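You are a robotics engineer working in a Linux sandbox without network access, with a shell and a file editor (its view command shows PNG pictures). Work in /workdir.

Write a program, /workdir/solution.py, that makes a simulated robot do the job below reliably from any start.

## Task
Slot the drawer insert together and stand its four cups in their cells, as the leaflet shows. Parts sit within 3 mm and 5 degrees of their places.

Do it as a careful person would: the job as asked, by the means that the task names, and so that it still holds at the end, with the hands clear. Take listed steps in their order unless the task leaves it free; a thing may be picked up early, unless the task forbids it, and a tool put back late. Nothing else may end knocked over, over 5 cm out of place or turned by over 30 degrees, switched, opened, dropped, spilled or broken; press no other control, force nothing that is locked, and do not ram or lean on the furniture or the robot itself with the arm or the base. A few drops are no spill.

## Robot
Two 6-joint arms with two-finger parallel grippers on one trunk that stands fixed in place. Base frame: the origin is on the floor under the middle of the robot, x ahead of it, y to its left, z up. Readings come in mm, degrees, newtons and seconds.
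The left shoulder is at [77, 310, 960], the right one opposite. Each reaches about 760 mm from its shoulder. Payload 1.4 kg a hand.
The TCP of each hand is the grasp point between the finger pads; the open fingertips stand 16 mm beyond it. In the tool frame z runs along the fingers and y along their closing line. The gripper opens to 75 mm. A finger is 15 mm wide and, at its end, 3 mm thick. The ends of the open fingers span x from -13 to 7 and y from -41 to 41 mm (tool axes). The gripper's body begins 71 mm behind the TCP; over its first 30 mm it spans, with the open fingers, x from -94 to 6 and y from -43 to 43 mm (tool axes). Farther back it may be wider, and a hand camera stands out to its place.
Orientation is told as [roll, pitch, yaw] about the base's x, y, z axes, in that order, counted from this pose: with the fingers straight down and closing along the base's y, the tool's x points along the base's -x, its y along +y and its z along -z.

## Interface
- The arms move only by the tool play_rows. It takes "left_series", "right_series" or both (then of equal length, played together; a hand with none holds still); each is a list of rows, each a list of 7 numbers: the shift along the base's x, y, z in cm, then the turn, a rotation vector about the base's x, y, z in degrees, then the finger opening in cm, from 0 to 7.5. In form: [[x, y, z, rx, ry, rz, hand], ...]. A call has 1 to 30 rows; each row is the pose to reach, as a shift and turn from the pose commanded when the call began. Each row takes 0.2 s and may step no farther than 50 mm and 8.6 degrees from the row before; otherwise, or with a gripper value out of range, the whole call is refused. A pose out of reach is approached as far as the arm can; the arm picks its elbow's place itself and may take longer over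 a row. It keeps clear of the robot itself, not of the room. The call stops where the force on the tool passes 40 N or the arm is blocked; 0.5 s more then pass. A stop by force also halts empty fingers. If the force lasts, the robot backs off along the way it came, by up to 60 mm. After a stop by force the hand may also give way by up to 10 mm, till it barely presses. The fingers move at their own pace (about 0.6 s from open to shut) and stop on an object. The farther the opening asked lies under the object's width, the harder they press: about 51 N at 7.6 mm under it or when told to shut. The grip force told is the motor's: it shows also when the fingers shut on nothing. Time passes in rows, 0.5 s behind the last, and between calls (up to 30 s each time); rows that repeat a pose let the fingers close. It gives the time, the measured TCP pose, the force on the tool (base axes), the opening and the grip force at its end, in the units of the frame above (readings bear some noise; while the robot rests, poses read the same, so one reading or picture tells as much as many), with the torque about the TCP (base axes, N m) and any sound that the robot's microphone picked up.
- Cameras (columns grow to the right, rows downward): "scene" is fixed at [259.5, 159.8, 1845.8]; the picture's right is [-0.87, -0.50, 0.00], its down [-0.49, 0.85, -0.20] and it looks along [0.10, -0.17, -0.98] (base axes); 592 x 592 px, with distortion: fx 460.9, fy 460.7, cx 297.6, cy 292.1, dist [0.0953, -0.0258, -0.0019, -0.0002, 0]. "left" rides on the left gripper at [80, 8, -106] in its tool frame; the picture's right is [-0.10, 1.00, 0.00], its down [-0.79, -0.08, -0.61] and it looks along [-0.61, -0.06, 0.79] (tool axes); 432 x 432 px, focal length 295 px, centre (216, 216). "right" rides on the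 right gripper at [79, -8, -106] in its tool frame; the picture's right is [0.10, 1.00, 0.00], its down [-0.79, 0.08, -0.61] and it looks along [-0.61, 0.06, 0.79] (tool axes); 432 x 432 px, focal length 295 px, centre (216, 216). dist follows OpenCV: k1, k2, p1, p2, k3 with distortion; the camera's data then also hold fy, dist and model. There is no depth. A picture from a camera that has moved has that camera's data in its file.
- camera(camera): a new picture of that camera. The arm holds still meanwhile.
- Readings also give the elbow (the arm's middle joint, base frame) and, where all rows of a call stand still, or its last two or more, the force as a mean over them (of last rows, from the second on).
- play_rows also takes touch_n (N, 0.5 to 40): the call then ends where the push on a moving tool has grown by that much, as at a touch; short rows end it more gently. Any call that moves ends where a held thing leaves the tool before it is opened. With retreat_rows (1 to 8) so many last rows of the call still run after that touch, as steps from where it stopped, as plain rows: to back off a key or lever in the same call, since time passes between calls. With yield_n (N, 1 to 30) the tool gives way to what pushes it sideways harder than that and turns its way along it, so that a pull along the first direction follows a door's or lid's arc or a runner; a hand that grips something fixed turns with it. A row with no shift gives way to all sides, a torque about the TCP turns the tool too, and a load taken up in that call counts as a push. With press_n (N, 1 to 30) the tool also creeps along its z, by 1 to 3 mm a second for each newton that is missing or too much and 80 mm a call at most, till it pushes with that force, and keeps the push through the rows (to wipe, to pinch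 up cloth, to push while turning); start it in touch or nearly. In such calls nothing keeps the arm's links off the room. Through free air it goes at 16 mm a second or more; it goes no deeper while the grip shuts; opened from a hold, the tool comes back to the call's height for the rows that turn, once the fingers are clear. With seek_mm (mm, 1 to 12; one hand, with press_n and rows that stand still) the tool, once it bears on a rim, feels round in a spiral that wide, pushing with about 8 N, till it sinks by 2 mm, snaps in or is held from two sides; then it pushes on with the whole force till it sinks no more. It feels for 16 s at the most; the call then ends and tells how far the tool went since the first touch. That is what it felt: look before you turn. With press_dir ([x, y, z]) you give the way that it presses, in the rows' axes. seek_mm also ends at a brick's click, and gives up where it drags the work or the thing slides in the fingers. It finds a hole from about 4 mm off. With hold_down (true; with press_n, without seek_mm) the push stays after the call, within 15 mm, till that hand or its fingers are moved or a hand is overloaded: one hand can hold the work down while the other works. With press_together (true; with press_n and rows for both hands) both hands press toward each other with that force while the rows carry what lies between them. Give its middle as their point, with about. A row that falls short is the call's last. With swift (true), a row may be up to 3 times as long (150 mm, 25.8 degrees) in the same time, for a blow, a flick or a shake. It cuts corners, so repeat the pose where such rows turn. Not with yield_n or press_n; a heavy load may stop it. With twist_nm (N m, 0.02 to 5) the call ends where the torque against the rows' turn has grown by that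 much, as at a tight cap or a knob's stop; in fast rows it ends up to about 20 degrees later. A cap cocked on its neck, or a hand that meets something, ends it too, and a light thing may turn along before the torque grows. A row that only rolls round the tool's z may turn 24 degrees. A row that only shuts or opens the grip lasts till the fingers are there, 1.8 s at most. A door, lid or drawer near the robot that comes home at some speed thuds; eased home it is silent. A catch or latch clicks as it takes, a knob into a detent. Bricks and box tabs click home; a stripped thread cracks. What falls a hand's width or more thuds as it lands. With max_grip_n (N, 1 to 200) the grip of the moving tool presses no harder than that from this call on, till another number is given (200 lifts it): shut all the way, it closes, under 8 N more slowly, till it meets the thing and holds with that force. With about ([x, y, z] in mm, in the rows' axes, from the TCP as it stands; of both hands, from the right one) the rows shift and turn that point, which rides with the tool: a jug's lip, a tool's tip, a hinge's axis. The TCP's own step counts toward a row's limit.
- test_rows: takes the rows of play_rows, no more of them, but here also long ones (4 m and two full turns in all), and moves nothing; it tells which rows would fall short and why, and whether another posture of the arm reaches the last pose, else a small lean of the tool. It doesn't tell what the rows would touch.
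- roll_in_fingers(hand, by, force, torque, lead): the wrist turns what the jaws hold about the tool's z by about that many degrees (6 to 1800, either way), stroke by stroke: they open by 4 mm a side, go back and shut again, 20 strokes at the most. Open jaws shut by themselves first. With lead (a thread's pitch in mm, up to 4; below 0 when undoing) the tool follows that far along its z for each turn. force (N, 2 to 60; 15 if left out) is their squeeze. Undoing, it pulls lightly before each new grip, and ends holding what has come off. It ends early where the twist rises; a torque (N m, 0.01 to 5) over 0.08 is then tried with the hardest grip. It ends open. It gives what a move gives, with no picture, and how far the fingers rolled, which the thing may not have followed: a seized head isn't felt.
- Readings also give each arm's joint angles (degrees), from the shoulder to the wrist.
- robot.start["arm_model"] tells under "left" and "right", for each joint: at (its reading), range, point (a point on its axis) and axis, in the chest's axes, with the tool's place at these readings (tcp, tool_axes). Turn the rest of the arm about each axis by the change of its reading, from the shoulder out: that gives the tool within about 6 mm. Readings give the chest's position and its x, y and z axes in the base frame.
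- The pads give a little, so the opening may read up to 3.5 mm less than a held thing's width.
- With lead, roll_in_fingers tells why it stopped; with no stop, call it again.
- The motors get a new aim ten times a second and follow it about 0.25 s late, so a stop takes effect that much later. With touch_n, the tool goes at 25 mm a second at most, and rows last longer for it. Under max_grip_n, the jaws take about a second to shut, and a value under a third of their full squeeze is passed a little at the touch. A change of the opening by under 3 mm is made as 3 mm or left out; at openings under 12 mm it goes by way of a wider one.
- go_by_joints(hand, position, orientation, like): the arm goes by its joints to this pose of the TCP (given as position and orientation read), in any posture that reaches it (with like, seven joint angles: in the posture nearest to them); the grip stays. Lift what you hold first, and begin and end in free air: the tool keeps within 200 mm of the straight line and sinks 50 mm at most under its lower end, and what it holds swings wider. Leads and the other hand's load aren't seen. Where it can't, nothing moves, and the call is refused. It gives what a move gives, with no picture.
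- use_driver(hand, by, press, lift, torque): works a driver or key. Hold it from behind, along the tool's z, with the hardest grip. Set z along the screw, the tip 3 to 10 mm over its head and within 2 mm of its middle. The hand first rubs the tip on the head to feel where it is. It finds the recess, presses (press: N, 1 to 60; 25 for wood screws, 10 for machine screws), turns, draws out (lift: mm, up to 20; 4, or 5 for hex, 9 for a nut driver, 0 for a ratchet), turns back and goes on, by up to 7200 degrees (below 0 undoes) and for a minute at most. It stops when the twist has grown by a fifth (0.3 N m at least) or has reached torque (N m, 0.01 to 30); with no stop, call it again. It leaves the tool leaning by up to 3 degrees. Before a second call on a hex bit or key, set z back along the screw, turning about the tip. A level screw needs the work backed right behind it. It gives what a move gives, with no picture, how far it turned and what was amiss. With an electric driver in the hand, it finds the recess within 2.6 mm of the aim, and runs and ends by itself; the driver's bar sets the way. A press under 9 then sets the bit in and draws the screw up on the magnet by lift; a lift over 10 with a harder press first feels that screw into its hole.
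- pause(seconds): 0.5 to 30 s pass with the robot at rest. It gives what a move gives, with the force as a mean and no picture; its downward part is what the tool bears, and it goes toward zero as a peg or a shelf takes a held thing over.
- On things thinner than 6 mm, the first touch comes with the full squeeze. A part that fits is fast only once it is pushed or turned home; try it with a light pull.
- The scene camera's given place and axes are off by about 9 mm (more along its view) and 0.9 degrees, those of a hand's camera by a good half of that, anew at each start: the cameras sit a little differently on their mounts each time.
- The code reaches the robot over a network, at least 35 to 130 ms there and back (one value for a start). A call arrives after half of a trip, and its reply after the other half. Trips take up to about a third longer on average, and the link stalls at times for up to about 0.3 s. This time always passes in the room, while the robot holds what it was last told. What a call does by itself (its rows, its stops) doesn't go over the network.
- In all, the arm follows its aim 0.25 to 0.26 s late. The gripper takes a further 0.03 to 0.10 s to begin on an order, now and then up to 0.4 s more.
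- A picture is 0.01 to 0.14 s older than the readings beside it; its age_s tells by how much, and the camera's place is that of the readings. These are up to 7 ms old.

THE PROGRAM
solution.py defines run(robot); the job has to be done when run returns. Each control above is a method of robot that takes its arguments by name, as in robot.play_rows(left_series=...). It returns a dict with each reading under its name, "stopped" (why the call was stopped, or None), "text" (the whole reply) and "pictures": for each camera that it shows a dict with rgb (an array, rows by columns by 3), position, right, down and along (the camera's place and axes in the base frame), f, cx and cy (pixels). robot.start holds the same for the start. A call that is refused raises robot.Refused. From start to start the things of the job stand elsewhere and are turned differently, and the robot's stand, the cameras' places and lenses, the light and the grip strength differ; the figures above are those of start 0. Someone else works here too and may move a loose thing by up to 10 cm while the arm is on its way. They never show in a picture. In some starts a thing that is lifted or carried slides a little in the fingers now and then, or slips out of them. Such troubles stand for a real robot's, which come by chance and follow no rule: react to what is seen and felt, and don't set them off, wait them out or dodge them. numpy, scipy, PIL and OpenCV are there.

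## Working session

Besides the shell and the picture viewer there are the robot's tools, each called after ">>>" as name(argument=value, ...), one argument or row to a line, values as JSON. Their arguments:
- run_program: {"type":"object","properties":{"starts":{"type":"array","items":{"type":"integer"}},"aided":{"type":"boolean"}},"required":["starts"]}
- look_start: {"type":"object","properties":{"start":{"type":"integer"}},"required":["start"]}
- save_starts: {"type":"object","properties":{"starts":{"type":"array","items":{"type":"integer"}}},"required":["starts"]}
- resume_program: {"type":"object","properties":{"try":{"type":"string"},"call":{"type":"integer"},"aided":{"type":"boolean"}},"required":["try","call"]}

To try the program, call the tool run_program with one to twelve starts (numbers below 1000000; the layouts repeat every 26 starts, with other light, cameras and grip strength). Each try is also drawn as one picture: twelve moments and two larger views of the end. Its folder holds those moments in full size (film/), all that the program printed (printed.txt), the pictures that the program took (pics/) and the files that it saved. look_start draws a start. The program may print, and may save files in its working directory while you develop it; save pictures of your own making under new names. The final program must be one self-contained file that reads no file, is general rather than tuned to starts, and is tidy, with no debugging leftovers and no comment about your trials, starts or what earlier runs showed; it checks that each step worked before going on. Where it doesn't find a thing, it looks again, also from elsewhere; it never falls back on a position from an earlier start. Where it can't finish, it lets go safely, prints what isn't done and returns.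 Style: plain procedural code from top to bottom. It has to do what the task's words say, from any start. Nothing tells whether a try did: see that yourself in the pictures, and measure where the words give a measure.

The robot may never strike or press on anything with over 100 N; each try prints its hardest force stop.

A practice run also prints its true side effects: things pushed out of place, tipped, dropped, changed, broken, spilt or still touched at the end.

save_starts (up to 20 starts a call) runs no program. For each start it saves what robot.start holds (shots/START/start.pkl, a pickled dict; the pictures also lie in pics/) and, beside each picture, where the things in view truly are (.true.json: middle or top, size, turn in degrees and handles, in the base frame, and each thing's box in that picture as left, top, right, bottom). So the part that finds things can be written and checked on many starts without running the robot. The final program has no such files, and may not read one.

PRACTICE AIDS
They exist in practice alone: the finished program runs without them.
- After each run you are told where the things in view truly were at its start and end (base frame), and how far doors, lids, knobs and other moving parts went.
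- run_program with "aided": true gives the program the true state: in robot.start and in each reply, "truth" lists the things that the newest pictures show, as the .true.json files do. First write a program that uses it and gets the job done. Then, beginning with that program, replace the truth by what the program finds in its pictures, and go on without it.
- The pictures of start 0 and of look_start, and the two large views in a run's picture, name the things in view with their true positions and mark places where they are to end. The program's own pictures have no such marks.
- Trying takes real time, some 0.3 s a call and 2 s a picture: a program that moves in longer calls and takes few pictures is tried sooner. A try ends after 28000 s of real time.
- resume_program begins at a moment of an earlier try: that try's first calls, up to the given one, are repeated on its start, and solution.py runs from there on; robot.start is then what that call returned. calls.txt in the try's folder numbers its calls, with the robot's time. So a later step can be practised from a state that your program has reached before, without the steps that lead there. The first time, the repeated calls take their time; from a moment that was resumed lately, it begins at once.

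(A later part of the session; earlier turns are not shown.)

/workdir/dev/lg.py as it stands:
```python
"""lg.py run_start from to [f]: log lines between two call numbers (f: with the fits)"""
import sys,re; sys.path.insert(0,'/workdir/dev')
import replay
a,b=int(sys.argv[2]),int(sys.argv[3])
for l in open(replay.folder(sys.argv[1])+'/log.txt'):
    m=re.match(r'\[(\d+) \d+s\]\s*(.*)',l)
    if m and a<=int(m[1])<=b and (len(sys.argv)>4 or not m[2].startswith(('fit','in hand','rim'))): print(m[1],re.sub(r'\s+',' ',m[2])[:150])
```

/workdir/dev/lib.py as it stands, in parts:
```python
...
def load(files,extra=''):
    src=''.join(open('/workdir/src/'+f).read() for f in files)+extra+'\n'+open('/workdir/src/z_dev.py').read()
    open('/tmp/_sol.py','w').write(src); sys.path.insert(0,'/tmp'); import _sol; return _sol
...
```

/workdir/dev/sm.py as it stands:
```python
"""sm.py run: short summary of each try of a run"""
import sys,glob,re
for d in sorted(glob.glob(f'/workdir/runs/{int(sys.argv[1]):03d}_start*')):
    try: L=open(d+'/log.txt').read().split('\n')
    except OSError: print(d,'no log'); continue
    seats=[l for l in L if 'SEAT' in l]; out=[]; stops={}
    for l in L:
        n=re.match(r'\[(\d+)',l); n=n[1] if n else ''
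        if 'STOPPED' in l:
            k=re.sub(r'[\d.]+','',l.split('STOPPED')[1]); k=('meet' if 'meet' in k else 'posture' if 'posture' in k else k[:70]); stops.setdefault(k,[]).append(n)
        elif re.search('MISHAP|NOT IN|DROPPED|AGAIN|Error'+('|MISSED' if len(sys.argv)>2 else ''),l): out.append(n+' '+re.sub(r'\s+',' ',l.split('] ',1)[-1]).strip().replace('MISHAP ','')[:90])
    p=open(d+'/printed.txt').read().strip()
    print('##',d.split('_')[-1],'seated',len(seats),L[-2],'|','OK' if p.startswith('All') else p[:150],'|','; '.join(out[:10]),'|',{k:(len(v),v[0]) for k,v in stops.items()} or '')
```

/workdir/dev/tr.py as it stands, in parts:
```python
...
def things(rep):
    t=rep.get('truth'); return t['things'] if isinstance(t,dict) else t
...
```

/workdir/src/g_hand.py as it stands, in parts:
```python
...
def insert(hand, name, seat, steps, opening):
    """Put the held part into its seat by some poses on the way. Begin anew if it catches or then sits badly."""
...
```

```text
truly, at the start (base frame, mm): insert frame middle [552.0, -92.0, 768.0], turned -93.0 degrees; short divider middle [525.0, 179.0, 765.0], turned 0.0 degrees; short divider middle [525.0, 111.0, 765.0], turned 0.0 degrees; long divider middle [525.0, 213.0, 765.0], turned 0.0 degrees; long divider middle [525.0, 145.0, 765.0], turned 0.0 degrees; long divider middle [525.0, 77.0, 765.0], turned 0.0 degrees; walnut rest bar middle [525.0, -260.0, 757.0], turned 0.0 degrees; teal insert cup middle [406.0, -383.0, 773.0], turned 12.0 degrees; white insert cup middle [675.0, -438.0, 773.0], turned 41.0 degrees; white insert cup middle [488.0, -336.0, 773.0], turned -89.0 degrees; teal insert cup middle [630.0, -318.0, 773.0], turned 59.0 degrees; brown mailer left front ear middle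 [397.0, -578.0, 741.0], turned to -0.0 degrees (shut 90.0, open 0.0); brown mailer front wall middle [396.0, -700.0, 741.0], turned to 0.0 degrees (shut 90.0, open 0.0); brown mailer left inner wall middle [490.0, -498.0, 741.0], turned to 0.0 degrees (shut 90.0, open 0.0); brown mailer left wall top middle [490.0, -533.0, 741.0], turned to 0.0 degrees (shut 90.0, open 0.0); brown mailer left outer wall middle [490.0, -569.0, 741.0], turned to 0.0 degrees (shut 90.0, open 0.0)
truly, at the end (base frame, mm): insert frame middle [530.0, -92.0, 768.0], turned -91.0 degrees; short divider middle [545.0, -92.0, 771.0], turned -91.0 degrees; short divider middle [608.0, -93.0, 771.0], turned -91.0 degrees; long divider middle [530.0, -32.0, 771.0], turned -1.0 degrees; long divider middle [529.0, -92.0, 771.0], turned -1.0 degrees; long divider middle [529.0, -153.0, 771.0], turned -1.0 degrees; walnut rest bar middle [459.0, -91.0, 789.0], turned 89.0 degrees; teal insert cup middle [640.0, -3.0, 779.0], turned -2.0 degrees; white insert cup middle [577.0, -62.0, 779.0], turned 89.0 degrees; white insert cup middle [638.0, -124.0, 779.0], turned -91.0 degrees; teal insert cup middle [575.0, -184.0, 779.0], turned 89.0 degrees; brown mailer left front ear middle [397.0, -578.0, 741.0], turned to -0.0 degrees (shut 90.0, open 0.0); brown mailer left inner wall middle [490.0, -498.0, 741.0], turned to 0.0 degrees (shut 90.0, open 0.0); brown mailer left wall top middle [490.0, -533.0, 741.0], turned to 0.0 degrees (shut 90.0, open 0.0); brown mailer left outer wall middle [490.0, -569.0, 741.0], turned to 0.0 degrees (shut 90.0, open 0.0); brown mailer front wall middle [396.0, -700.0, 741.0], turned to 0.0 degrees (shut 90.0, open 0.0)
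truly, parts that move: brown mailer left front ear turns from 90 (shut) to 0 (open) degrees: -0 at the start, -0 to -0 on the way, -0 at the end; brown mailer front wall turns from 90 (shut) to 0 (open) degrees: 0 at the start, 0 to 0 on the way, 0 at the end; brown mailer left inner wall turns from 90 (shut) to 0 (open) degrees: 0 at the start, 0 to 0 on the way, 0 at the end; brown mailer left wall top turns from 90 (shut) to 0 (open) degrees: 0 at the start, 0 to 0 on the way, 0 at the end; brown mailer left outer wall turns from 90 (shut) to 0 (open) degrees: 0 at the start, 0 to 0 on the way, 0 at the end; brown mailer left back ear turns from 90 (shut) to 0 (open) degrees: 0 at the start, 0 to 0 on the way, 0 at the end; brown mailer left lid wing turns from 90 (shut) to 0 (open) degrees: 0 at the start, 0 to 0 on the way, 0 at the end
All dividers, the bar and the cups are in their places.

start 181: the program ran to its end; ended at 1053 s after 649 calls; force stops 0; side effects: none; picture: runs/017_start181/film.png
truly, at the start (base frame, mm): insert frame middle [552.0, 7.0, 768.0], turned 94.0 degrees; short divider middle [525.0, 279.0, 765.0], turned 0.0 degrees; short divider middle [525.0, 211.0, 765.0], turned 0.0 degrees; long divider middle [525.0, 313.0, 765.0], turned 0.0 degrees; long divider middle [525.0, 245.0, 765.0], turned 0.0 degrees; long divider middle [525.0, 177.0, 765.0], turned 0.0 degrees; walnut rest bar middle [525.0, -160.0, 757.0], turned 0.0 degrees; teal insert cup middle [497.0, -250.0, 773.0], turned -179.0 degrees; white insert cup middle [396.0, -213.0, 773.0], turned -101.0 degrees; white insert cup middle [691.0, -205.0, 773.0], turned 103.0 degrees; teal insert cup middle [649.0, -336.0, 773.0], turned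 -113.0 degrees; brown mailer left inner wall middle [490.0, -398.0, 741.0], turned to 0.0 degrees (shut 90.0, open 0.0); brown mailer left wall top middle [490.0, -433.0, 741.0], turned to 0.0 degrees (shut 90.0, open 0.0); brown mailer left front ear middle [397.0, -478.0, 741.0], turned to -0.0 degrees (shut 90.0, open 0.0); brown mailer left outer wall middle [490.0, -469.0, 741.0], turned to 0.0 degrees (shut 90.0, open 0.0); brown mailer left back ear middle [583.0, -478.0, 741.0], turned to 0.0 degrees (shut 90.0, open 0.0)
truly, at the end (base frame, mm): insert frame middle [528.0, 7.0, 768.0], turned 90.0 degrees; short divider middle [513.0, 7.0, 771.0], turned -90.0 degrees; short divider middle [450.0, 7.0, 771.0], turned -90.0 degrees; long divider middle [528.0, -54.0, 771.0], turned 180.0 degrees; long divider middle [528.0, 7.0, 771.0], turned 180.0 degrees; long divider middle [529.0, 67.0, 771.0], turned 180.0 degrees; walnut rest bar middle [598.0, 7.0, 789.0], turned 90.0 degrees; teal insert cup middle [482.0, 97.0, 779.0], turned -90.0 degrees; white insert cup middle [481.0, -23.0, 779.0], turned -90.0 degrees; white insert cup middle [419.0, 37.0, 779.0], turned -180.0 degrees; teal insert cup middle [420.0, -83.0, 779.0], turned -90.0 degrees; brown mailer left front ear middle [397.0, -478.0, 741.0], turned to -0.0 degrees (shut 90.0, open 0.0); brown mailer front wall middle [396.0, -600.0, 741.0], turned to 0.0 degrees (shut 90.0, open 0.0); brown mailer left outer wall middle [490.0, -469.0, 741.0], turned to 0.0 degrees (shut 90.0, open 0.0); brown mailer left wall top middle [490.0, -433.0, 741.0], turned to 0.0 degrees (shut 90.0, open 0.0); brown mailer left inner wall middle [490.0, -398.0, 741.0], turned to 0.0 degrees (shut 90.0, open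 0.0)
truly, parts that move: brown mailer left inner wall turns from 90 (shut) to 0 (open) degrees: 0 at the start, 0 to 0 on the way, 0 at the end; brown mailer left wall top turns from 90 (shut) to 0 (open) degrees: 0 at the start, 0 to 0 on the way, 0 at the end; brown mailer left front ear turns from 90 (shut) to 0 (open) degrees: -0 at the start, -0 to -0 on the way, -0 at the end; brown mailer left outer wall turns from 90 (shut) to 0 (open) degrees: 0 at the start, 0 to 0 on the way, 0 at the end; brown mailer left back ear turns from 90 (shut) to 0 (open) degrees: 0 at the start, 0 to 0 on the way, 0 at the end; brown mailer front wall turns from 90 (shut) to 0 (open) degrees: 0 at the start, 0 to 0 on the way, 0 at the end; brown mailer left lid wing turns from 90 (shut) to 0 (open) degrees: 0 at the start, 0 to 0 on the way, 0 at the end
All dividers, the bar and the cups are in their places.

start 167: the program ran to its end; ended at 1049 s after 641 calls; force stops 0; side effects: none; picture: runs/017_start167/film.png
truly, at the start (base frame, mm): insert frame middle [539.0, -50.0, 768.0], turned 87.0 degrees; short divider middle [525.0, 229.0, 765.0], turned 0.0 degrees; short divider middle [525.0, 161.0, 765.0], turned 0.0 degrees; long divider middle [525.0, 263.0, 765.0], turned 0.0 degrees; long divider middle [525.0, 195.0, 765.0], turned 0.0 degrees; long divider middle [525.0, 127.0, 765.0], turned 0.0 degrees; walnut rest bar middle [525.0, -210.0, 757.0], turned 0.0 degrees; teal insert cup middle [385.0, -343.0, 773.0], turned -105.0 degrees; white insert cup middle [362.0, -242.0, 773.0], turned -4.0 degrees; white insert cup middle [766.0, -288.0, 773.0], turned 163.0 degrees; teal insert cup middle [582.0, -298.0, 773.0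], turned -94.0 degrees; brown mailer left front ear middle [397.0, -528.0, 741.0], turned to -0.0 degrees (shut 90.0, open 0.0); brown mailer front wall middle [396.0, -650.0, 741.0], turned to 0.0 degrees (shut 90.0, open 0.0); brown mailer left wall top middle [490.0, -483.0, 741.0], turned to 0.0 degrees (shut 90.0, open 0.0); brown mailer left outer wall middle [490.0, -519.0, 741.0], turned to 0.0 degrees (shut 90.0, open 0.0); brown mailer left inner wall middle [490.0, -448.0, 741.0], turned to 0.0 degrees (shut 90.0, open 0.0)
truly, at the end (base frame, mm): insert frame middle [519.0, -40.0, 768.0], turned 90.0 degrees; short divider middle [504.0, -40.0, 771.0], turned -90.0 degrees; short divider middle [441.0, -40.0, 771.0], turned -90.0 degrees; long divider middle [519.0, -100.0, 771.0], turned 180.0 degrees; long divider middle [519.0, -40.0, 771.0], turned 180.0 degrees; long divider middle [520.0, 21.0, 771.0], turned 180.0 degrees; walnut rest bar middle [589.0, -40.0, 789.0], turned 89.0 degrees; teal insert cup middle [474.0, 50.0, 779.0], turned 0.0 degrees; white insert cup middle [473.0, -70.0, 779.0], turned 0.0 degrees; white insert cup middle [410.0, -10.0, 779.0], turned -90.0 degrees; teal insert cup middle [410.0, -130.0, 779.0], turned -90.0 degrees; brown mailer left front ear middle [397.0, -528.0, 741.0], turned to -0.0 degrees (shut 90.0, open 0.0); brown mailer left inner wall middle [490.0, -448.0, 741.0], turned to 0.0 degrees (shut 90.0, open 0.0); brown mailer left wall top middle [490.0, -483.0, 741.0], turned to 0.0 degrees (shut 90.0, open 0.0); brown mailer left outer wall middle [490.0, -519.0, 741.0], turned to 0.0 degrees (shut 90.0, open 0.0); brown mailer front wall middle [396.0, -650.0, 741.0], turned to 0.0 degrees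 (shut 90.0, open 0.0)
truly, parts that move: brown mailer left front ear turns from 90 (shut) to 0 (open) degrees: -0 at the start, -0 to -0 on the way, -0 at the end; brown mailer front wall turns from 90 (shut) to 0 (open) degrees: 0 at the start, 0 to 0 on the way, 0 at the end; brown mailer left wall top turns from 90 (shut) to 0 (open) degrees: 0 at the start, 0 to 0 on the way, 0 at the end; brown mailer left outer wall turns from 90 (shut) to 0 (open) degrees: 0 at the start, 0 to 0 on the way, 0 at the end; brown mailer left inner wall turns from 90 (shut) to 0 (open) degrees: 0 at the start, 0 to 0 on the way, 0 at the end; brown mailer left back ear turns from 90 (shut) to 0 (open) degrees: 0 at the start, 0 to 0 on the way, 0 at the end; brown mailer left lid wing turns from 90 (shut) to 0 (open) degrees: 0 at the start, 0 to 0 on the way, 0 at the end
All dividers, the bar and the cups are in their places.

start 168: the program ran to its end; ended at 1030 s after 687 calls; force stops 0; side effects: none; picture: runs/017_start168/film.png
truly, at the start (base frame, mm): insert frame middle [508.0, -91.0, 768.0], turned -93.0 degrees; short divider middle [525.0, 179.0, 765.0], turned 0.0 degrees; short divider middle [525.0, 111.0, 765.0], turned 0.0 degrees; long divider middle [525.0, 213.0, 765.0], turned 0.0 degrees; long divider middle [525.0, 145.0, 765.0], turned 0.0 degrees; long divider middle [525.0, 77.0, 765.0], turned 0.0 degrees; walnut rest bar middle [525.0, -260.0, 757.0], turned 0.0 degrees; teal insert cup middle [425.0, -346.0, 773.0], turned 177.0 degrees; white insert cup middle [527.0, -321.0, 773.0], turned 119.0 degrees; white insert cup middle [709.0, -418.0, 773.0], turned 53.0 degrees; teal insert cup middle [695.0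, -304.0, 773.0], turned 42.0 degrees; brown mailer left front ear middle [397.0, -578.0, 741.0], turned to -0.0 degrees (shut 90.0, open 0.0); brown mailer front wall middle [396.0, -700.0, 741.0], turned to 0.0 degrees (shut 90.0, open 0.0); brown mailer left inner wall middle [490.0, -498.0, 741.0], turned to 0.0 degrees (shut 90.0, open 0.0); brown mailer left wall top middle [490.0, -533.0, 741.0], turned to 0.0 degrees (shut 90.0, open 0.0); brown mailer left outer wall middle [490.0, -569.0, 741.0], turned to 0.0 degrees (shut 90.0, open 0.0)
truly, at the end (base frame, mm): insert frame middle [487.0, -92.0, 768.0], turned -91.0 degrees; short divider middle [502.0, -92.0, 771.0], turned -91.0 degrees; short divider middle [565.0, -92.0, 771.0], turned -91.0 degrees; long divider middle [488.0, -31.0, 771.0], turned -1.0 degrees; long divider middle [487.0, -92.0, 771.0], turned -1.0 degrees; long divider middle [486.0, -152.0, 771.0], turned -1.0 degrees; walnut rest bar middle [417.0, -91.0, 789.0], turned 89.0 degrees; teal insert cup middle [596.0, -2.0, 779.0], turned 179.0 degrees; white insert cup middle [596.0, -122.0, 779.0], turned 90.0 degrees; white insert cup middle [533.0, -61.0, 779.0], turned 89.0 degrees; teal insert cup middle [533.0, -182.0, 779.0], turned -1.0 degrees; brown mailer left front ear middle [397.0, -578.0, 741.0], turned to -0.0 degrees (shut 90.0, open 0.0); brown mailer left inner wall middle [490.0, -498.0, 741.0], turned to 0.0 degrees (shut 90.0, open 0.0); brown mailer left wall top middle [490.0, -533.0, 741.0], turned to 0.0 degrees (shut 90.0, open 0.0); brown mailer left outer wall middle [490.0, -569.0, 741.0], turned to 0.0 degrees (shut 90.0, open 0.0); brown mailer front wall middle [396.0, -700.0, 741.0], turned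 to 0.0 degrees (shut 90.0, open 0.0)
truly, parts that move: brown mailer left front ear turns from 90 (shut) to 0 (open) degrees: -0 at the start, -0 to -0 on the way, -0 at the end; brown mailer front wall turns from 90 (shut) to 0 (open) degrees: 0 at the start, 0 to 0 on the way, 0 at the end; brown mailer left inner wall turns from 90 (shut) to 0 (open) degrees: 0 at the start, 0 to 0 on the way, 0 at the end; brown mailer left wall top turns from 90 (shut) to 0 (open) degrees: 0 at the start, 0 to 0 on the way, 0 at the end; brown mailer left outer wall turns from 90 (shut) to 0 (open) degrees: 0 at the start, 0 to 0 on the way, 0 at the end; brown mailer left back ear turns from 90 (shut) to 0 (open) degrees: 0 at the start, 0 to 0 on the way, 0 at the end; brown mailer left lid wing turns from 90 (shut) to 0 (open) degrees: 0 at the start, 0 to 0 on the way, 0 at the end
All dividers, the bar and the cups are in their places.

start 170: the program ran to its end; ended at 1215 s after 773 calls; force stops 0; side effects: none; picture: runs/017_start170/film.png
truly, at the start (base frame, mm): insert frame middle [542.0, 14.0, 768.0], turned -88.0 degrees; short divider middle [525.0, 279.0, 765.0], turned 0.0 degrees; short divider middle [525.0, 211.0, 765.0], turned 0.0 degrees; long divider middle [525.0, 313.0, 765.0], turned 0.0 degrees; long divider middle [525.0, 245.0, 765.0], turned 0.0 degrees; long divider middle [525.0, 177.0, 765.0], turned 0.0 degrees; walnut rest bar middle [525.0, -160.0, 757.0], turned 0.0 degrees; teal insert cup middle [622.0, -235.0, 773.0], turned 170.0 degrees; white insert cup middle [367.0, -270.0, 773.0], turned 43.0 degrees; white insert cup middle [766.0, -219.0, 773.0], turned 159.0 degrees; teal insert cup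 middle [532.0, -265.0, 773.0], turned -32.0 degrees; brown mailer left front ear middle [397.0, -478.0, 741.0], turned to -0.0 degrees (shut 90.0, open 0.0); brown mailer front wall middle [396.0, -600.0, 741.0], turned to 0.0 degrees (shut 90.0, open 0.0); brown mailer left outer wall middle [490.0, -469.0, 741.0], turned to 0.0 degrees (shut 90.0, open 0.0); brown mailer left wall top middle [490.0, -433.0, 741.0], turned to 0.0 degrees (shut 90.0, open 0.0); brown mailer left inner wall middle [490.0, -398.0, 741.0], turned to 0.0 degrees (shut 90.0, open 0.0)
truly, at the end (base frame, mm): insert frame middle [521.0, 6.0, 768.0], turned -90.0 degrees; short divider middle [536.0, 6.0, 771.0], turned -90.0 degrees; short divider middle [599.0, 6.0, 771.0], turned -90.0 degrees; long divider middle [521.0, 66.0, 771.0], turned 0.0 degrees; long divider middle [520.0, 6.0, 771.0], turned 0.0 degrees; long divider middle [520.0, -55.0, 771.0], turned 0.0 degrees; walnut rest bar middle [451.0, 6.0, 789.0], turned 90.0 degrees; teal insert cup middle [568.0, -85.0, 779.0], turned 180.0 degrees; white insert cup middle [630.0, -24.0, 779.0], turned 0.0 degrees; white insert cup middle [567.0, 36.0, 779.0], turned -180.0 degrees; teal insert cup middle [631.0, 96.0, 779.0], turned 0.0 degrees; brown mailer left front ear middle [397.0, -478.0, 741.0], turned to -0.0 degrees (shut 90.0, open 0.0); brown mailer front wall middle [396.0, -600.0, 741.0], turned to 0.0 degrees (shut 90.0, open 0.0); brown mailer left wall top middle [490.0, -433.0, 741.0], turned to 0.0 degrees (shut 90.0, open 0.0); brown mailer left outer wall middle [490.0, -469.0, 741.0], turned to 0.0 degrees (shut 90.0, open 0.0); brown mailer left inner wall middle [490.0, -398.0, 741.0], turned to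 0.0 degrees (shut 90.0, open 0.0)
truly, parts that move: brown mailer left front ear turns from 90 (shut) to 0 (open) degrees: -0 at the start, -0 to -0 on the way, -0 at the end; brown mailer front wall turns from 90 (shut) to 0 (open) degrees: 0 at the start, 0 to 0 on the way, 0 at the end; brown mailer left outer wall turns from 90 (shut) to 0 (open) degrees: 0 at the start, 0 to 0 on the way, 0 at the end; brown mailer left wall top turns from 90 (shut) to 0 (open) degrees: 0 at the start, 0 to 0 on the way, 0 at the end; brown mailer left inner wall turns from 90 (shut) to 0 (open) degrees: 0 at the start, 0 to 0 on the way, 0 at the end; brown mailer left back ear turns from 90 (shut) to 0 (open) degrees: 0 at the start, 0 to 0 on the way, 0 at the end; brown mailer left lid wing turns from 90 (shut) to 0 (open) degrees: 0 at the start, 0 to 0 on the way, 0 at the end
All dividers, the bar and the cups are in their places.

start 175: the program ran to its end; ended at 1042 s after 669 calls; force stops 0; side effects: none; picture: runs/017_start175/film.png
truly, at the start (base frame, mm): insert frame middle [554.0, 60.0, 768.0], turned -90.0 degrees; short divider middle [525.0, 329.0, 765.0], turned 0.0 degrees; short divider middle [525.0, 261.0, 765.0], turned 0.0 degrees; long divider middle [525.0, 363.0, 765.0], turned 0.0 degrees; long divider middle [525.0, 295.0, 765.0], turned 0.0 degrees; long divider middle [525.0, 227.0, 765.0], turned 0.0 degrees; walnut rest bar middle [525.0, -110.0, 757.0], turned 0.0 degrees; teal insert cup middle [608.0, -193.0, 773.0], turned -122.0 degrees; white insert cup middle [428.0, -237.0, 773.0], turned 33.0 degrees; white insert cup middle [595.0, -279.0, 773.0], turned -5.0 degrees; teal insert cup middle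 [727.0, -153.0, 773.0], turned -39.0 degrees; brown mailer left front ear middle [397.0, -428.0, 741.0], turned to -0.0 degrees (shut 90.0, open 0.0); brown mailer front wall middle [396.0, -550.0, 741.0], turned to 0.0 degrees (shut 90.0, open 0.0); brown mailer left outer wall middle [490.0, -419.0, 741.0], turned to 0.0 degrees (shut 90.0, open 0.0); brown mailer left wall top middle [490.0, -383.0, 741.0], turned to 0.0 degrees (shut 90.0, open 0.0); brown mailer left inner wall middle [490.0, -348.0, 741.0], turned to 0.0 degrees (shut 90.0, open 0.0)
truly, at the end (base frame, mm): insert frame middle [534.0, 56.0, 768.0], turned -91.0 degrees; short divider middle [549.0, 56.0, 771.0], turned -91.0 degrees; short divider middle [612.0, 55.0, 771.0], turned -91.0 degrees; long divider middle [535.0, 116.0, 771.0], turned -1.0 degrees; long divider middle [534.0, 56.0, 771.0], turned -1.0 degrees; long divider middle [533.0, -4.0, 771.0], turned -1.0 degrees; walnut rest bar middle [464.0, 57.0, 789.0], turned 89.0 degrees; teal insert cup middle [646.0, 145.0, 779.0], turned -1.0 degrees; white insert cup middle [644.0, 22.0, 779.0], turned -1.0 degrees; white insert cup middle [581.0, 85.0, 779.0], turned -1.0 degrees; teal insert cup middle [579.0, -35.0, 779.0], turned -91.0 degrees; brown mailer left front ear middle [397.0, -428.0, 741.0], turned to -0.0 degrees (shut 90.0, open 0.0); brown mailer front wall middle [396.0, -550.0, 741.0], turned to 0.0 degrees (shut 90.0, open 0.0); brown mailer left outer wall middle [490.0, -419.0, 741.0], turned to 0.0 degrees (shut 90.0, open 0.0); brown mailer left wall top middle [490.0, -383.0, 741.0], turned to 0.0 degrees (shut 90.0, open 0.0); brown mailer left inner wall middle [490.0, -348.0, 741.0], turned to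 0.0 degrees (shut 90.0, open 0.0)
truly, parts that move: brown mailer left front ear turns from 90 (shut) to 0 (open) degrees: -0 at the start, -0 to -0 on the way, -0 at the end; brown mailer front wall turns from 90 (shut) to 0 (open) degrees: 0 at the start, 0 to 0 on the way, 0 at the end; brown mailer left outer wall turns from 90 (shut) to 0 (open) degrees: 0 at the start, 0 to 0 on the way, 0 at the end; brown mailer left wall top turns from 90 (shut) to 0 (open) degrees: 0 at the start, 0 to 0 on the way, 0 at the end; brown mailer left inner wall turns from 90 (shut) to 0 (open) degrees: 0 at the start, 0 to 0 on the way, 0 at the end; brown mailer left back ear turns from 90 (shut) to 0 (open) degrees: 0 at the start, 0 to 0 on the way, 0 at the end; brown mailer left lid wing turns from 90 (shut) to 0 (open) degrees: 0 at the start, 0 to 0 on the way, 0 at the end
All dividers, the bar and the cups are in their places.

start 176: the program ran to its end; ended at 939 s after 598 calls; force stops 0; side effects: none; picture: runs/017_start176/film.png
truly, at the start (base frame, mm): insert frame middle [546.0, 110.0, 768.0], turned -86.0 degrees; short divider middle [525.0, 379.0, 765.0], turned 0.0 degrees; short divider middle [525.0, 311.0, 765.0], turned 0.0 degrees; long divider middle [525.0, 413.0, 765.0], turned 0.0 degrees; long divider middle [525.0, 345.0, 765.0], turned 0.0 degrees; long divider middle [525.0, 277.0, 765.0], turned 0.0 degrees; walnut rest bar middle [525.0, -60.0, 757.0], turned 0.0 degrees; teal insert cup middle [508.0, -128.0, 773.0], turned 22.0 degrees; white insert cup middle [672.0, -233.0, 773.0], turned -23.0 degrees; white insert cup middle [764.0, -72.0, 773.0], turned -24.0 degrees; teal insert cup middle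 [379.0, -264.0, 773.0], turned 45.0 degrees; brown mailer left inner wall middle [490.0, -298.0, 741.0], turned to 0.0 degrees (shut 90.0, open 0.0); brown mailer left front ear middle [397.0, -378.0, 741.0], turned to -0.0 degrees (shut 90.0, open 0.0); brown mailer left wall top middle [490.0, -333.0, 741.0], turned to 0.0 degrees (shut 90.0, open 0.0); brown mailer left outer wall middle [490.0, -369.0, 741.0], turned to 0.0 degrees (shut 90.0, open 0.0); brown mailer left back ear middle [583.0, -378.0, 741.0], turned to 0.0 degrees (shut 90.0, open 0.0)
truly, at the end (base frame, mm): insert frame middle [526.0, 105.0, 768.0], turned -91.0 degrees; short divider middle [540.0, 105.0, 771.0], turned -91.0 degrees; short divider middle [603.0, 105.0, 771.0], turned -91.0 degrees; long divider middle [526.0, 166.0, 771.0], turned -1.0 degrees; long divider middle [525.0, 105.0, 771.0], turned -1.0 degrees; long divider middle [524.0, 45.0, 771.0], turned -1.0 degrees; walnut rest bar middle [455.0, 106.0, 789.0], turned 89.0 degrees; teal insert cup middle [572.0, 15.0, 779.0], turned -1.0 degrees; white insert cup middle [635.0, 74.0, 779.0], turned 0.0 degrees; white insert cup middle [570.0, 135.0, 779.0], turned -90.0 degrees; teal insert cup middle [636.0, 195.0, 779.0], turned 89.0 degrees; brown mailer front wall middle [396.0, -500.0, 741.0], turned to 0.0 degrees (shut 90.0, open 0.0); brown mailer left front ear middle [397.0, -378.0, 741.0], turned to -0.0 degrees (shut 90.0, open 0.0); brown mailer right front ear middle [397.0, -623.0, 741.0], turned to -0.0 degrees (shut 90.0, open 0.0); brown mailer middle [490.0, -500.0, 741.0], turned -90.0 degrees; brown mailer left outer wall middle [490.0, -369.0, 741.0], turned to 0.0 degrees (shut 90.0, open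 0.0)
truly, parts that move: brown mailer left inner wall turns from 90 (shut) to 0 (open) degrees: 0 at the start, 0 to 0 on the way, 0 at the end; brown mailer left front ear turns from 90 (shut) to 0 (open) degrees: -0 at the start, -0 to -0 on the way, -0 at the end; brown mailer left wall top turns from 90 (shut) to 0 (open) degrees: 0 at the start, 0 to 0 on the way, 0 at the end; brown mailer left outer wall turns from 90 (shut) to 0 (open) degrees: 0 at the start, 0 to 0 on the way, 0 at the end; brown mailer left back ear turns from 90 (shut) to 0 (open) degrees: 0 at the start, 0 to 0 on the way, 0 at the end; brown mailer front wall turns from 90 (shut) to 0 (open) degrees: 0 at the start, 0 to 0 on the way, 0 at the end; brown mailer right front ear turns from 90 (shut) to 0 (open) degrees: -0 at the start, -0 to -0 on the way, -0 at the end; brown mailer left lid wing turns from 90 (shut) to 0 (open) degrees: 0 at the start, 0 to 0 on the way, 0 at the end
All dividers, the bar and the cups are in their places.

start 178: the program ran to its end; ended at 711 s after 438 calls; force stops 0; side effects: none; picture: runs/017_start178/film.png
truly, at the start (base frame, mm): insert frame middle [507.0, -39.0, 768.0], turned -85.0 degrees; short divider middle [525.0, 229.0, 765.0], turned 0.0 degrees; short divider middle [525.0, 161.0, 765.0], turned 0.0 degrees; long divider middle [525.0, 263.0, 765.0], turned 0.0 degrees; long divider middle [525.0, 195.0, 765.0], turned 0.0 degrees; long divider middle [525.0, 127.0, 765.0], turned 0.0 degrees; walnut rest bar middle [525.0, -210.0, 757.0], turned 0.0 degrees; teal insert cup middle [371.0, -436.0, 773.0], turned -35.0 degrees; white insert cup middle [420.0, -332.0, 773.0], turned -72.0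 degrees; white insert cup middle [533.0, -375.0, 773.0], turned -155.0 degrees; teal insert cup middle [780.0, -234.0, 773.0], turned -22.0 degrees; brown mailer left front ear middle [397.0, -528.0, 741.0], turned to -0.0 degrees (shut 90.0, open 0.0); brown mailer front wall middle [396.0, -650.0, 741.0], turned to 0.0 degrees (shut 90.0, open 0.0); brown mailer left wall top middle [490.0, -483.0, 741.0], turned to 0.0 degrees (shut 90.0, open 0.0); brown mailer left outer wall middle [490.0, -519.0, 741.0], turned to 0.0 degrees (shut 90.0, open 0.0); brown mailer left inner wall middle [490.0, -448.0, 741.0], turned to 0.0 degrees (shut 90.0, open 0.0)
truly, at the end (base frame, mm): insert frame middle [483.0, -45.0, 768.0], turned -90.0 degrees; short divider middle [498.0, -45.0, 771.0], turned -90.0 degrees; short divider middle [561.0, -45.0, 771.0], turned -90.0 degrees; long divider middle [484.0, 15.0, 771.0], turned 0.0 degrees; long divider middle [483.0, -45.0, 771.0], turned 0.0 degrees; long divider middle [484.0, -106.0, 771.0], turned 0.0 degrees; walnut rest bar middle [414.0, -45.0, 789.0], turned 90.0 degrees; teal insert cup middle [593.0, 46.0, 779.0], turned 0.0 degrees; white insert cup middle [420.0, -332.0, 773.0], turned -72.0 degrees; white insert cup middle [533.0, -375.0, 773.0], turned -155.0 degrees; teal insert cup middle [780.0, -234.0, 773.0], turned -22.0 degrees; brown mailer left front ear middle [397.0, -528.0, 741.0], turned to -0.0 degrees (shut 90.0, open 0.0); brown mailer left inner wall middle [490.0, -448.0, 741.0], turned to 0.0 degrees (shut 90.0, open 0.0); brown mailer left wall top middle [490.0, -483.0, 741.0], turned to 0.0 degrees (shut 90.0, open 0.0); brown mailer left outer wall middle [490.0, -519.0, 741.0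], turned to 0.0 degrees (shut 90.0, open 0.0); brown mailer front wall middle [396.0, -650.0, 741.0], turned to 0.0 degrees (shut 90.0, open 0.0)
truly, parts that move: brown mailer left front ear turns from 90 (shut) to 0 (open) degrees: -0 at the start, -0 to -0 on the way, -0 at the end; brown mailer front wall turns from 90 (shut) to 0 (open) degrees: 0 at the start, 0 to 0 on the way, 0 at the end; brown mailer left wall top turns from 90 (shut) to 0 (open) degrees: 0 at the start, 0 to 0 on the way, 0 at the end; brown mailer left outer wall turns from 90 (shut) to 0 (open) degrees: 0 at the start, 0 to 0 on the way, 0 at the end; brown mailer left inner wall turns from 90 (shut) to 0 (open) degrees: 0 at the start, 0 to 0 on the way, 0 at the end; brown mailer left back ear turns from 90 (shut) to 0 (open) degrees: 0 at the start, 0 to 0 on the way, 0 at the end
Gave up: cannot find the teal cup 1.
Not in place: teal cup 1, teal cup 2, white cup 1, white cup 2.

start 174: the program ran to its end; ended at 942 s after 564 calls; force stops 0; side effects: none; picture: runs/017_start174/film.png
truly, at the start (base frame, mm): insert frame middle [532.0, -44.0, 768.0], turned -96.0 degrees; short divider middle [525.0, 229.0, 765.0], turned 0.0 degrees; short divider middle [525.0, 161.0, 765.0], turned 0.0 degrees; long divider middle [525.0, 263.0, 765.0], turned 0.0 degrees; long divider middle [525.0, 195.0, 765.0], turned 0.0 degrees; long divider middle [525.0, 127.0, 765.0], turned 0.0 degrees; walnut rest bar middle [525.0, -210.0, 757.0], turned 0.0 degrees; teal insert cup middle [612.0, -389.0, 773.0], turned -93.0 degrees; white insert cup middle [399.0, -266.0, 773.0], turned 133.0 degrees; white insert cup middle [542.0, -284.0, 773.0],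 turned -88.0 degrees; teal insert cup middle [711.0, -236.0, 773.0], turned 171.0 degrees; brown mailer left inner wall middle [490.0, -448.0, 741.0], turned to 0.0 degrees (shut 90.0, open 0.0); brown mailer left wall top middle [490.0, -483.0, 741.0], turned to 0.0 degrees (shut 90.0, open 0.0); brown mailer left front ear middle [397.0, -528.0, 741.0], turned to -0.0 degrees (shut 90.0, open 0.0); brown mailer left outer wall middle [490.0, -519.0, 741.0], turned to 0.0 degrees (shut 90.0, open 0.0)
truly, at the end (base frame, mm): insert frame middle [507.0, -44.0, 768.0], turned -92.0 degrees; short divider middle [522.0, -44.0, 771.0], turned -92.0 degrees; short divider middle [585.0, -46.0, 771.0], turned -92.0 degrees; long divider middle [509.0, 17.0, 771.0], turned -2.0 degrees; long divider middle [507.0, -44.0, 771.0], turned -2.0 degrees; long divider middle [505.0, -104.0, 771.0], turned -2.0 degrees; walnut rest bar middle [437.0, -42.0, 789.0], turned 88.0 degrees; teal insert cup middle [619.0, 44.0, 779.0], turned -92.0 degrees; white insert cup middle [616.0, -77.0, 779.0], turned 88.0 degrees; white insert cup middle [554.0, -14.0, 779.0], turned -92.0 degrees; teal insert cup middle [552.0, -136.0, 779.0], turned 177.0 degrees; brown mailer left front ear middle [397.0, -528.0, 741.0], turned to -0.0 degrees (shut 90.0, open 0.0); brown mailer left inner wall middle [490.0, -448.0, 741.0], turned to 0.0 degrees (shut 90.0, open 0.0); brown mailer left wall top middle [490.0, -483.0, 741.0], turned to 0.0 degrees (shut 90.0, open 0.0); brown mailer left outer wall middle [490.0, -519.0, 741.0], turned to 0.0 degrees (shut 90.0, open 0.0); brown mailer front wall middle [396.0, -650.0, 741.0], turned to 0.0 degrees (shut 90.0, open 0.0)
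truly, parts that move: brown mailer left inner wall turns from 90 (shut) to 0 (open) degrees: 0 at the start, 0 to 0 on the way, 0 at the end; brown mailer left wall top turns from 90 (shut) to 0 (open) degrees: 0 at the start, 0 to 0 on the way, 0 at the end; brown mailer left front ear turns from 90 (shut) to 0 (open) degrees: -0 at the start, -0 to -0 on the way, -0 at the end; brown mailer left outer wall turns from 90 (shut) to 0 (open) degrees: 0 at the start, 0 to 0 on the way, 0 at the end; brown mailer left back ear turns from 90 (shut) to 0 (open) degrees: 0 at the start, 0 to 0 on the way, 0 at the end; brown mailer front wall turns from 90 (shut) to 0 (open) degrees: 0 at the start, 0 to 0 on the way, 0 at the end; brown mailer left lid wing turns from 90 (shut) to 0 (open) degrees: 0 at the start, 0 to 0 on the way, 0 at the end
All dividers, the bar and the cups are in their places.
```

```bash
cd /workdir; python3 dev/sm.py 17 | cut -c1-400; python3 dev/tr.py 17 | awk '/^##/{printf "\n%s ",$2; next} {match($0,/end .*/); printf "%s:%s ", $1, substr($0,RSTART+4)}'; echo; python3 dev/lg.py 17_159 125 260 | grep -v "parks\|view" | cut -c1-110
```

```text
## start158 seated 10 cpu 218 | OK | 372 AGAIN seat teal cup 1 [ 2.72 1.31 -0.3 ] [-0.49 1.01 -0.04] True; 375 AGAIN seat teal cup 1 [1.66 0.52 0.68] [-0.69 1.25 -0.31] True; 437 the white cup 2 is not where it was; 551 AGAIN seat teal cup 2 [ 1.17 -0.42 0.1 ] [-0.03 0.07 -0.35] True | 
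## start159 seated 3 cpu 151 | Gave up: cannot find the frame.
Gave up: cannot find the frame.
Not in place: long 2, long 3, bar, teal cup 1, teal cup 2, white cup 1, white cup 2. | 179 NOT IN; 202 NOT IN; 224 NOT IN; 305 NOT IN; 323 cannot find the frame; 336 cannot find the frame; 349 cannot find the frame; 362 cannot find the frame; 375 cannot find the frame; 392 cannot find the frame | 
## start167 seated 10 cpu 149 | OK | 199 the long 2 has moved; 429 the teal cup 1 is not where it was | {'meet': (1, '218')}
## start168 seated 10 cpu 182 | OK | 43 the short 1 slipped out of the left hand; 48 DROPPED short 1 rack True [-1.04 -0.38 0.04 -0.51 0.06 -0.09]; 194 NOT IN; 281 NOT IN; 466 AGAIN seat teal cup 1 [-0.09 0.59 0.41] [-0.01 0. -0.14] True | {' stopped in row  (left hand): the held thing left the tool; the comman': (1, '43')}
## start170 seated 12 cpu 199 | OK | 144 NOT IN; 319 the white cup 1 is not where it was; 357 NOT IN; 456 AGAIN seat teal cup 1 [ 3.34 -1.17 0.29] [-0.04 0.16 -0.16] True; 459 AGAIN seat teal cup 1 [ 3.14 -1.37 0.35] [-0.06 0.25 -0.2 ] True; 459 AGAIN teal cup 1; 529 AGAIN seat teal cup 1 [2.84 1.86 0.23] [-0.13 0.2 0.07] True; 532 AGAIN seat teal cup 1 [2.61 1.63 0.3 ] [-0.14 0.28 -0. ] True; 532
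## start173 seated 10 cpu 162 | OK | 403 AGAIN seat teal cup 1 [0.9 0.73 0.24] [-0.05 0.12 0.12] True; 531 AGAIN seat teal cup 2 [2.19 1.08 0.18] [-0.03 0.1 -0.13] True | 
## start174 seated 10 cpu 188 | OK | 534 AGAIN seat teal cup 2 [1.89 0.39 0.07] [-0.01 0.17 -0.05] True | {'posture': (1, '461')}
## start175 seated 10 cpu 163 | OK | 479 the teal cup 1 is not where it was | 
## start176 seated 10 cpu 146 | OK |  | 
## start177 seated 10 cpu 147 | OK | 371 AGAIN seat teal cup 2 [ 0.7 0.45 -0.06] [-0.07 -0.03 -0.85] True; 472 AGAIN seat teal cup 1 [0.81 0.07 0.07] [-0.02 0.14 0.11] True | 
## start178 seated 7 cpu 122 | Gave up: cannot find the teal cup 1.
Not in place: teal cup 1, teal cup 2, white cup 1, white cup 2. | 299 the teal cup 1 is not where it was; 358 AGAIN seat teal cup 1 [ 0.88 -0.08 0.22] [-0.03 0.1 0.29] False; 361 AGAIN seat teal cup 1 [ 0.84 -0.3 0.25] [-0.01 0.13 0.27] False; 361 the teal cup 1 did not stay in its place; 378 cannot find the teal cup 1; 395 cannot find the teal cup 1; 412 cannot find the teal cup 1 | 
## start181 seated 11 cpu 164 | OK | 511 AGAIN seat teal cup 2 [2.41 1.53 0.22] [-0.09 0.1 -0.12] True; 514 AGAIN seat teal cup 2 [2.26 1.47 0.23] [-0.05 0.18 -0.29] True; 514 AGAIN teal cup 2; 566 AGAIN seat teal cup 2 [1.83 1.11 0.14] [-0.08 0.11 0.13] True | 

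start158 0:[2.9 1.6] 1:[-0.1  1.5] 2:[-0.1 -0. ] 3:[ 2. -1.] 
start159 
start167 0:[-0.5 -0.5] 1:[-0.4  0.5] 2:[-0.4 -0.1] 3:[-1.4  0.9] 
start168 0:[-2.   0.7] 1:[-0.   1.7] 2:[-1.   1.2] 3:[1.  1.2] 
start170 0:[ 0.6 -0.5] 1:[-0.3  0.5] 2:[-0.3 -0.1] 3:[ 0.7 -0.1] 
start173 0:[0.9 0.7] 1:[0.  1.6] 2:[ 0. -2.] 3:[2.1 1. ] 
start174 0:[-0.6  0.8] 1:[0.6 0.7] 2:[-0.6  1.1] 3:[1.6 0.1] 
start175 0:[1.  0.1] 1:[ 1.1 -1.9] 2:[-0.  -0.5] 3:[0.  0.5] 
start176 0:[-0.3  0.8] 1:[0.6 0.8] 2:[-2.4  0.2] 3:[1.6 1.2] 
start177 0:[-0.8  0.1] 1:[-0.8  0.1] 2:[0.2 0.6] 3:[ 0.1 -0.4] 
start178 0:[0.3 0.4] 
start181 0:[-1.5 -0.8] 1:[-0.4  0.2] 2:[ 0.6 -0.4] 3:[-0.3  0.6] 
127 step [ 0.59 -0.19 2.04 -0.12 -0.02 -0.09] high 2.1 F [ 0. -1. 1.9]
130 step [-0.68 0.21 0.75 -0. 0.37 0.02] high 1.5 F [-0.5 0. 2.6]
133 step [ 1.74 0.3 4.41 -0.26 -0.32 -0.11] high 5.1 F [-0.4 -0.9 4.9]
137 SEAT short 2 [ 1.18 -1.21 -0.11] [ 0.8 -0. 0.17] True
137 ===== fit_board long 1
149 grip long 1 [ 0.7 0.46 -0.33 -0.08 0.13 0.07] gap 5.10 50.90
160 hover [-0.96 3.14 -6.69 0.73 0.39 -0.02] True
165 hover [ 1.78 -2.84 3.55 -0.55 -0.26 -0.02] True
170 hover [-1.17 1.09 -1.24 0.48 0.15 -0.12] True
173 step [-1.79 -0.89 1.54 -0.01 0.29 -0.21] high 2.3 F [0.4 0.9 1.6]
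176 step [2.08 0.35 0.9 0.1 0.03 0.01] high 1.0 F [ 4.8 -9. -1.6]
179 step [ 1.04 -0.11 6.04 0.41 -1.12 -0.11] high 8.8 F [-5.8 9.7 -0.1]
179 NOT IN
189 hover [ 0.49 -0.01 -1.84 0.04 0.2 -0.12] True
193 hover [-0.68 -1.47 0.37 -0.06 -0.11 -0.16] True
195 MISSED ['long 1'] -> ['long 1']
196 step [-0.98 -0.5 0.03 0.32 0.13 -0.27] high 0.4 F [-0.3 -0.7 2.1]
199 step [ 2.32 1.07 -0.22 0.05 0.14 0.04] high 0.1 F [ 4.8 -9.2 -1.4]
202 step [ 1.13 -0.22 5.33 0.26 -0.98 -0.14] high 7.8 F [-5.4 9.4 -0.7]
202 NOT IN
211 hover [ 1.13 1.34 -1.22 0.36 0.05 0.21] True
215 hover [ 0.71 -0.41 0.99 -0.12 -0.19 0.12] True
218 step [-1.46 0.57 -1.24 0.2 0.35 -0.08] high -0.4 F [-0.3 0.9 2. ]
221 step [ 2.17 0.87 0.26 -0.04 -0.22 0.07] high 0.8 F [ 5.8 -8.4 -0.8]
224 step [ 1.15 -0.26 6.22 0.24 -1.18 -0.17] high 9.2 F [-3.6 9.4 -0.3]
224 NOT IN
234 hover [-0.19 3.04 -4.53 0.46 0.27 0.1 ] True
238 MISSED ['long 1'] -> ['long 1']
239 hover [ 0.08 0.88 -0.65 0.11 -0.42 -0.21] True
242 step [-1.17 -0.6 -0.8 0.31 0.4 -0.3 ] high 0.2 F [0.3 0.9 1.8]
245 step [ 2.13 0.35 1.57 0.1 -0.15 -0.06] high 2.0 F [ 5.6 -9.9 -1.5]
248 step [ 1.22 -0.41 4.19 0.53 -0.81 -0.25] high 6.2 F [-4.3 5.6 1.5]
251 step [-0.64 0.1 -0.45 0.59 -0.13 -0.11] high -0.1 F [-0.6 0.5 2.1]
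253 MISSED ['long 1'] -> ['long 1']
254 step [-0.06 0.41 -4.29 0.26 -0.01 -0.08] high -4.3 F [-0.5 -1. 2.1]
257 step [ 0.1 0.29 4. 0.1 -0.47 -0.01] high 5.2 F [-1.1 0.1 4.3]
```

```bash
cd /workdir && python3 dev/lg.py 17_159 257 325 | cut -c1-110; python3 - <<'E'
import pickle,sys; sys.path.insert(0,'dev')
import tr
s,calls=pickle.load(open('runs/017_start159/calls.pkl','rb'))
last=None
for i,(n,kw,r) in enumerate(calls,1):
    if 240<i<325 and r.get('truth'):
        T=tr.things(r); f=[(t['name'][:6],[round(v) for v in t['centre']],t['yaw'],t['tilt']) for t in T if t['name'] in('insert frame',) or 'long' in t['name'] and t['centre'][1]<50]
        if f!=last: print(i,n,f)
        last=f
    if 240<i<325 and 'sound' in r.get('text','').lower(): print(i,[l for l in r['text'].split('\n') if 'sound' in l.lower()])
E
```

```text
257 step [ 0.1 0.29 4. 0.1 -0.47 -0.01] high 5.2 F [-1.1 0.1 4.3]
261 SEAT long 1 [0.23 0.28 0.63] [ 0.54 -0.15 0.09] True
261 ===== fit_board long 2
272 grip long 2 [-0.56 0.43 -0.65 0.03 -0.25 -0.02] gap 5.10 51.20
274 view right 75 60 391.00
282 hover [-0.84 0.64 -2.84 -0. 0.21 0.15] True
287 hover [ 1.21 -0.13 1.07 -0.01 -0.28 0.04] True
290 step [-0.31 0.12 -0.64 -0.34 -0.01 -0.03] high -0.6 F [-0.6 -0.2 2.5]
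293 step [ 2.18 0.92 -1.93 -0.12 -0.22 0.26] high -1.4 F [-0.5 2.3 1. ]
296 step [ 1.12 0.01 -1.63 0.38 -0.93 0.14] high 0.7 F [-4.5 6.9 -1. ]
299 step [-0.83 0.31 -3.63 0.02 -0.52 -0.01] high -2.3 F [-2.6 2.5 2. ]
301 MISSED ['long 2'] -> ['long 2']
302 step [ 0.06 0.39 0.36 0.15 -0.3 -0.01] high 1.1 F [-5.5 6.8 1. ]
305 step [ 0.13 0.52 8.85 -0.13 0.26 -0.02] high 9.5 F [-0.9 0.9 5.7]
305 NOT IN
307 view right 80 60 391.00
309 MISSED ['frame'] -> ['frame']
310 MISSED ['frame'] -> ['frame']
311 view right 15 46 480
314 view right 40 50 480
317 view right 45 55 560
323 MISHAP cannot find the frame
323 ===== fit_board long 2
324 view right 15 46 480
241 camera [('insert', [435, -92, 768], -91.0, 0), ('long d', [434, -153, 820], -1.0, 3)]
243 play_rows [('insert', [435, -92, 768], -91.0, 0), ('long d', [433, -152, 820], -1.0, 3)]
246 play_rows [('insert', [435, -92, 768], -91.0, 0), ('long d', [434, -153, 815], -1.0, 1)]
249 play_rows [('insert', [435, -92, 768], -91.0, 0), ('long d', [434, -152, 798], -1.0, 0)]
252 play_rows [('insert', [435, -92, 768], -91.0, 0), ('long d', [434, -152, 783], -1.0, 0)]
255 play_rows [('insert', [435, -92, 768], -91.0, 0), ('long d', [435, -152, 771], -1.0, 0)]
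274 play_rows [('insert', [435, -92, 768], -91.0, 0), ('long d', [437, -88, 863], 0.0, 1), ('long d', [435, -152, 771], -1.0, 0)]
278 play_rows [('insert', [435, -92, 768], -91.0, 0), ('long d', [436, -89, 834], 0.0, 3), ('long d', [435, -152, 771], -1.0, 0)]
279 play_rows [('insert', [435, -92, 768], -91.0, 0), ('long d', [436, -90, 833], 0.0, 3), ('long d', [435, -152, 771], -1.0, 0)]
280 play_rows [('insert', [435, -92, 768], -91.0, 0), ('long d', [435, -91, 831], 0.0, 3), ('long d', [435, -152, 771], -1.0, 0)]
283 play_rows [('insert', [435, -92, 768], -91.0, 0), ('long d', [436, -91, 835], -1.0, 3), ('long d', [435, -152, 771], -1.0, 0)]
284 play_rows [('insert', [435, -92, 768], -91.0, 0), ('long d', [436, -92, 836], -1.0, 3), ('long d', [435, -152, 771], -1.0, 0)]
285 play_rows [('insert', [435, -92, 768], -91.0, 0), ('long d', [437, -92, 835], -1.0, 3), ('long d', [435, -152, 771], -1.0, 0)]
288 play_rows [('insert', [435, -92, 768], -91.0, 0), ('long d', [435, -92, 821], -1.0, 3), ('long d', [435, -152, 771], -1.0, 0)]
290 camera [('insert', [435, -92, 768], -91.0, 0), ('long d', [435, -92, 820], -1.0, 3), ('long d', [435, -152, 771], -1.0, 0)]
291 play_rows [('insert', [435, -92, 768], -91.0, 0), ('long d', [434, -91, 816], 0.0, 3), ('long d', [435, -152, 771], -1.0, 0)]
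294 play_rows [('insert', [435, -92, 768], -91.0, 0), ('long d', [434, -92, 809], -1.0, 2), ('long d', [435, -152, 771], -1.0, 0)]
297 play_rows [('insert', [435, -92, 768], -91.0, 0), ('long d', [434, -92, 795], -1.0, 1), ('long d', [435, -152, 771], -1.0, 0)]
300 play_rows [('insert', [435, -92, 768], -91.0, 0), ('long d', [435, -92, 787], -1.0, 2), ('long d', [435, -152, 771], -1.0, 0)]
303 play_rows [('insert', [435, -92, 768], -91.0, 0), ('long d', [436, -92, 778], -1.0, 1), ('long d', [435, -152, 771], -1.0, 0)]
305 camera [('insert', [435, -92, 768], -91.0, 0), ('long d', [436, -92, 777], -1.0, 1), ('long d', [435, -152, 771], -1.0, 0)]
306 play_rows [('insert', [415, -73, 787], -91.0, 6), ('long d', [416, -75, 805], -1.0, 9), ('long d', [413, -134, 785], -1.0, 6)]
307 play_rows [('insert', [414, -74, 795], -92.0, 6), ('long d', [415, -76, 813], -1.0, 9), ('long d', [412, -134, 793], -1.0, 6)]
308 play_rows [('insert', [414, -74, 795], -92.0, 6), ('long d', [415, -76, 814], -1.0, 9), ('long d', [412, -135, 792], -1.0, 7)]
310 camera [('insert', [414, -75, 794], -92.0, 7), ('long d', [415, -77, 815], -1.0, 9), ('long d', [412, -135, 791], -1.0, 7)]
311 play_rows [('insert', [297, 441, 933], -91.0, 21)]
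312 play_rows [('insert', [295, 442, 931], -91.0, 21)]
314 play_rows [('insert', [300, 446, 924], -91.0, 21)]
315 play_rows [('insert', [300, 446, 923], -91.0, 21)]
317 play_rows [('insert', [298, 445, 933], -92.0, 20)]
318 play_rows [('insert', [297, 445, 932], -92.0, 19)]
320 play_rows [('insert', [301, 448, 925], -92.0, 19)]
321 play_rows [('insert', [301, 448, 922], -92.0, 18)]
322 play_rows [('insert', [296, 446, 925], -92.0, 18)]
324 play_rows [('insert', [413, 448, 28], -62.0, 180)]
```

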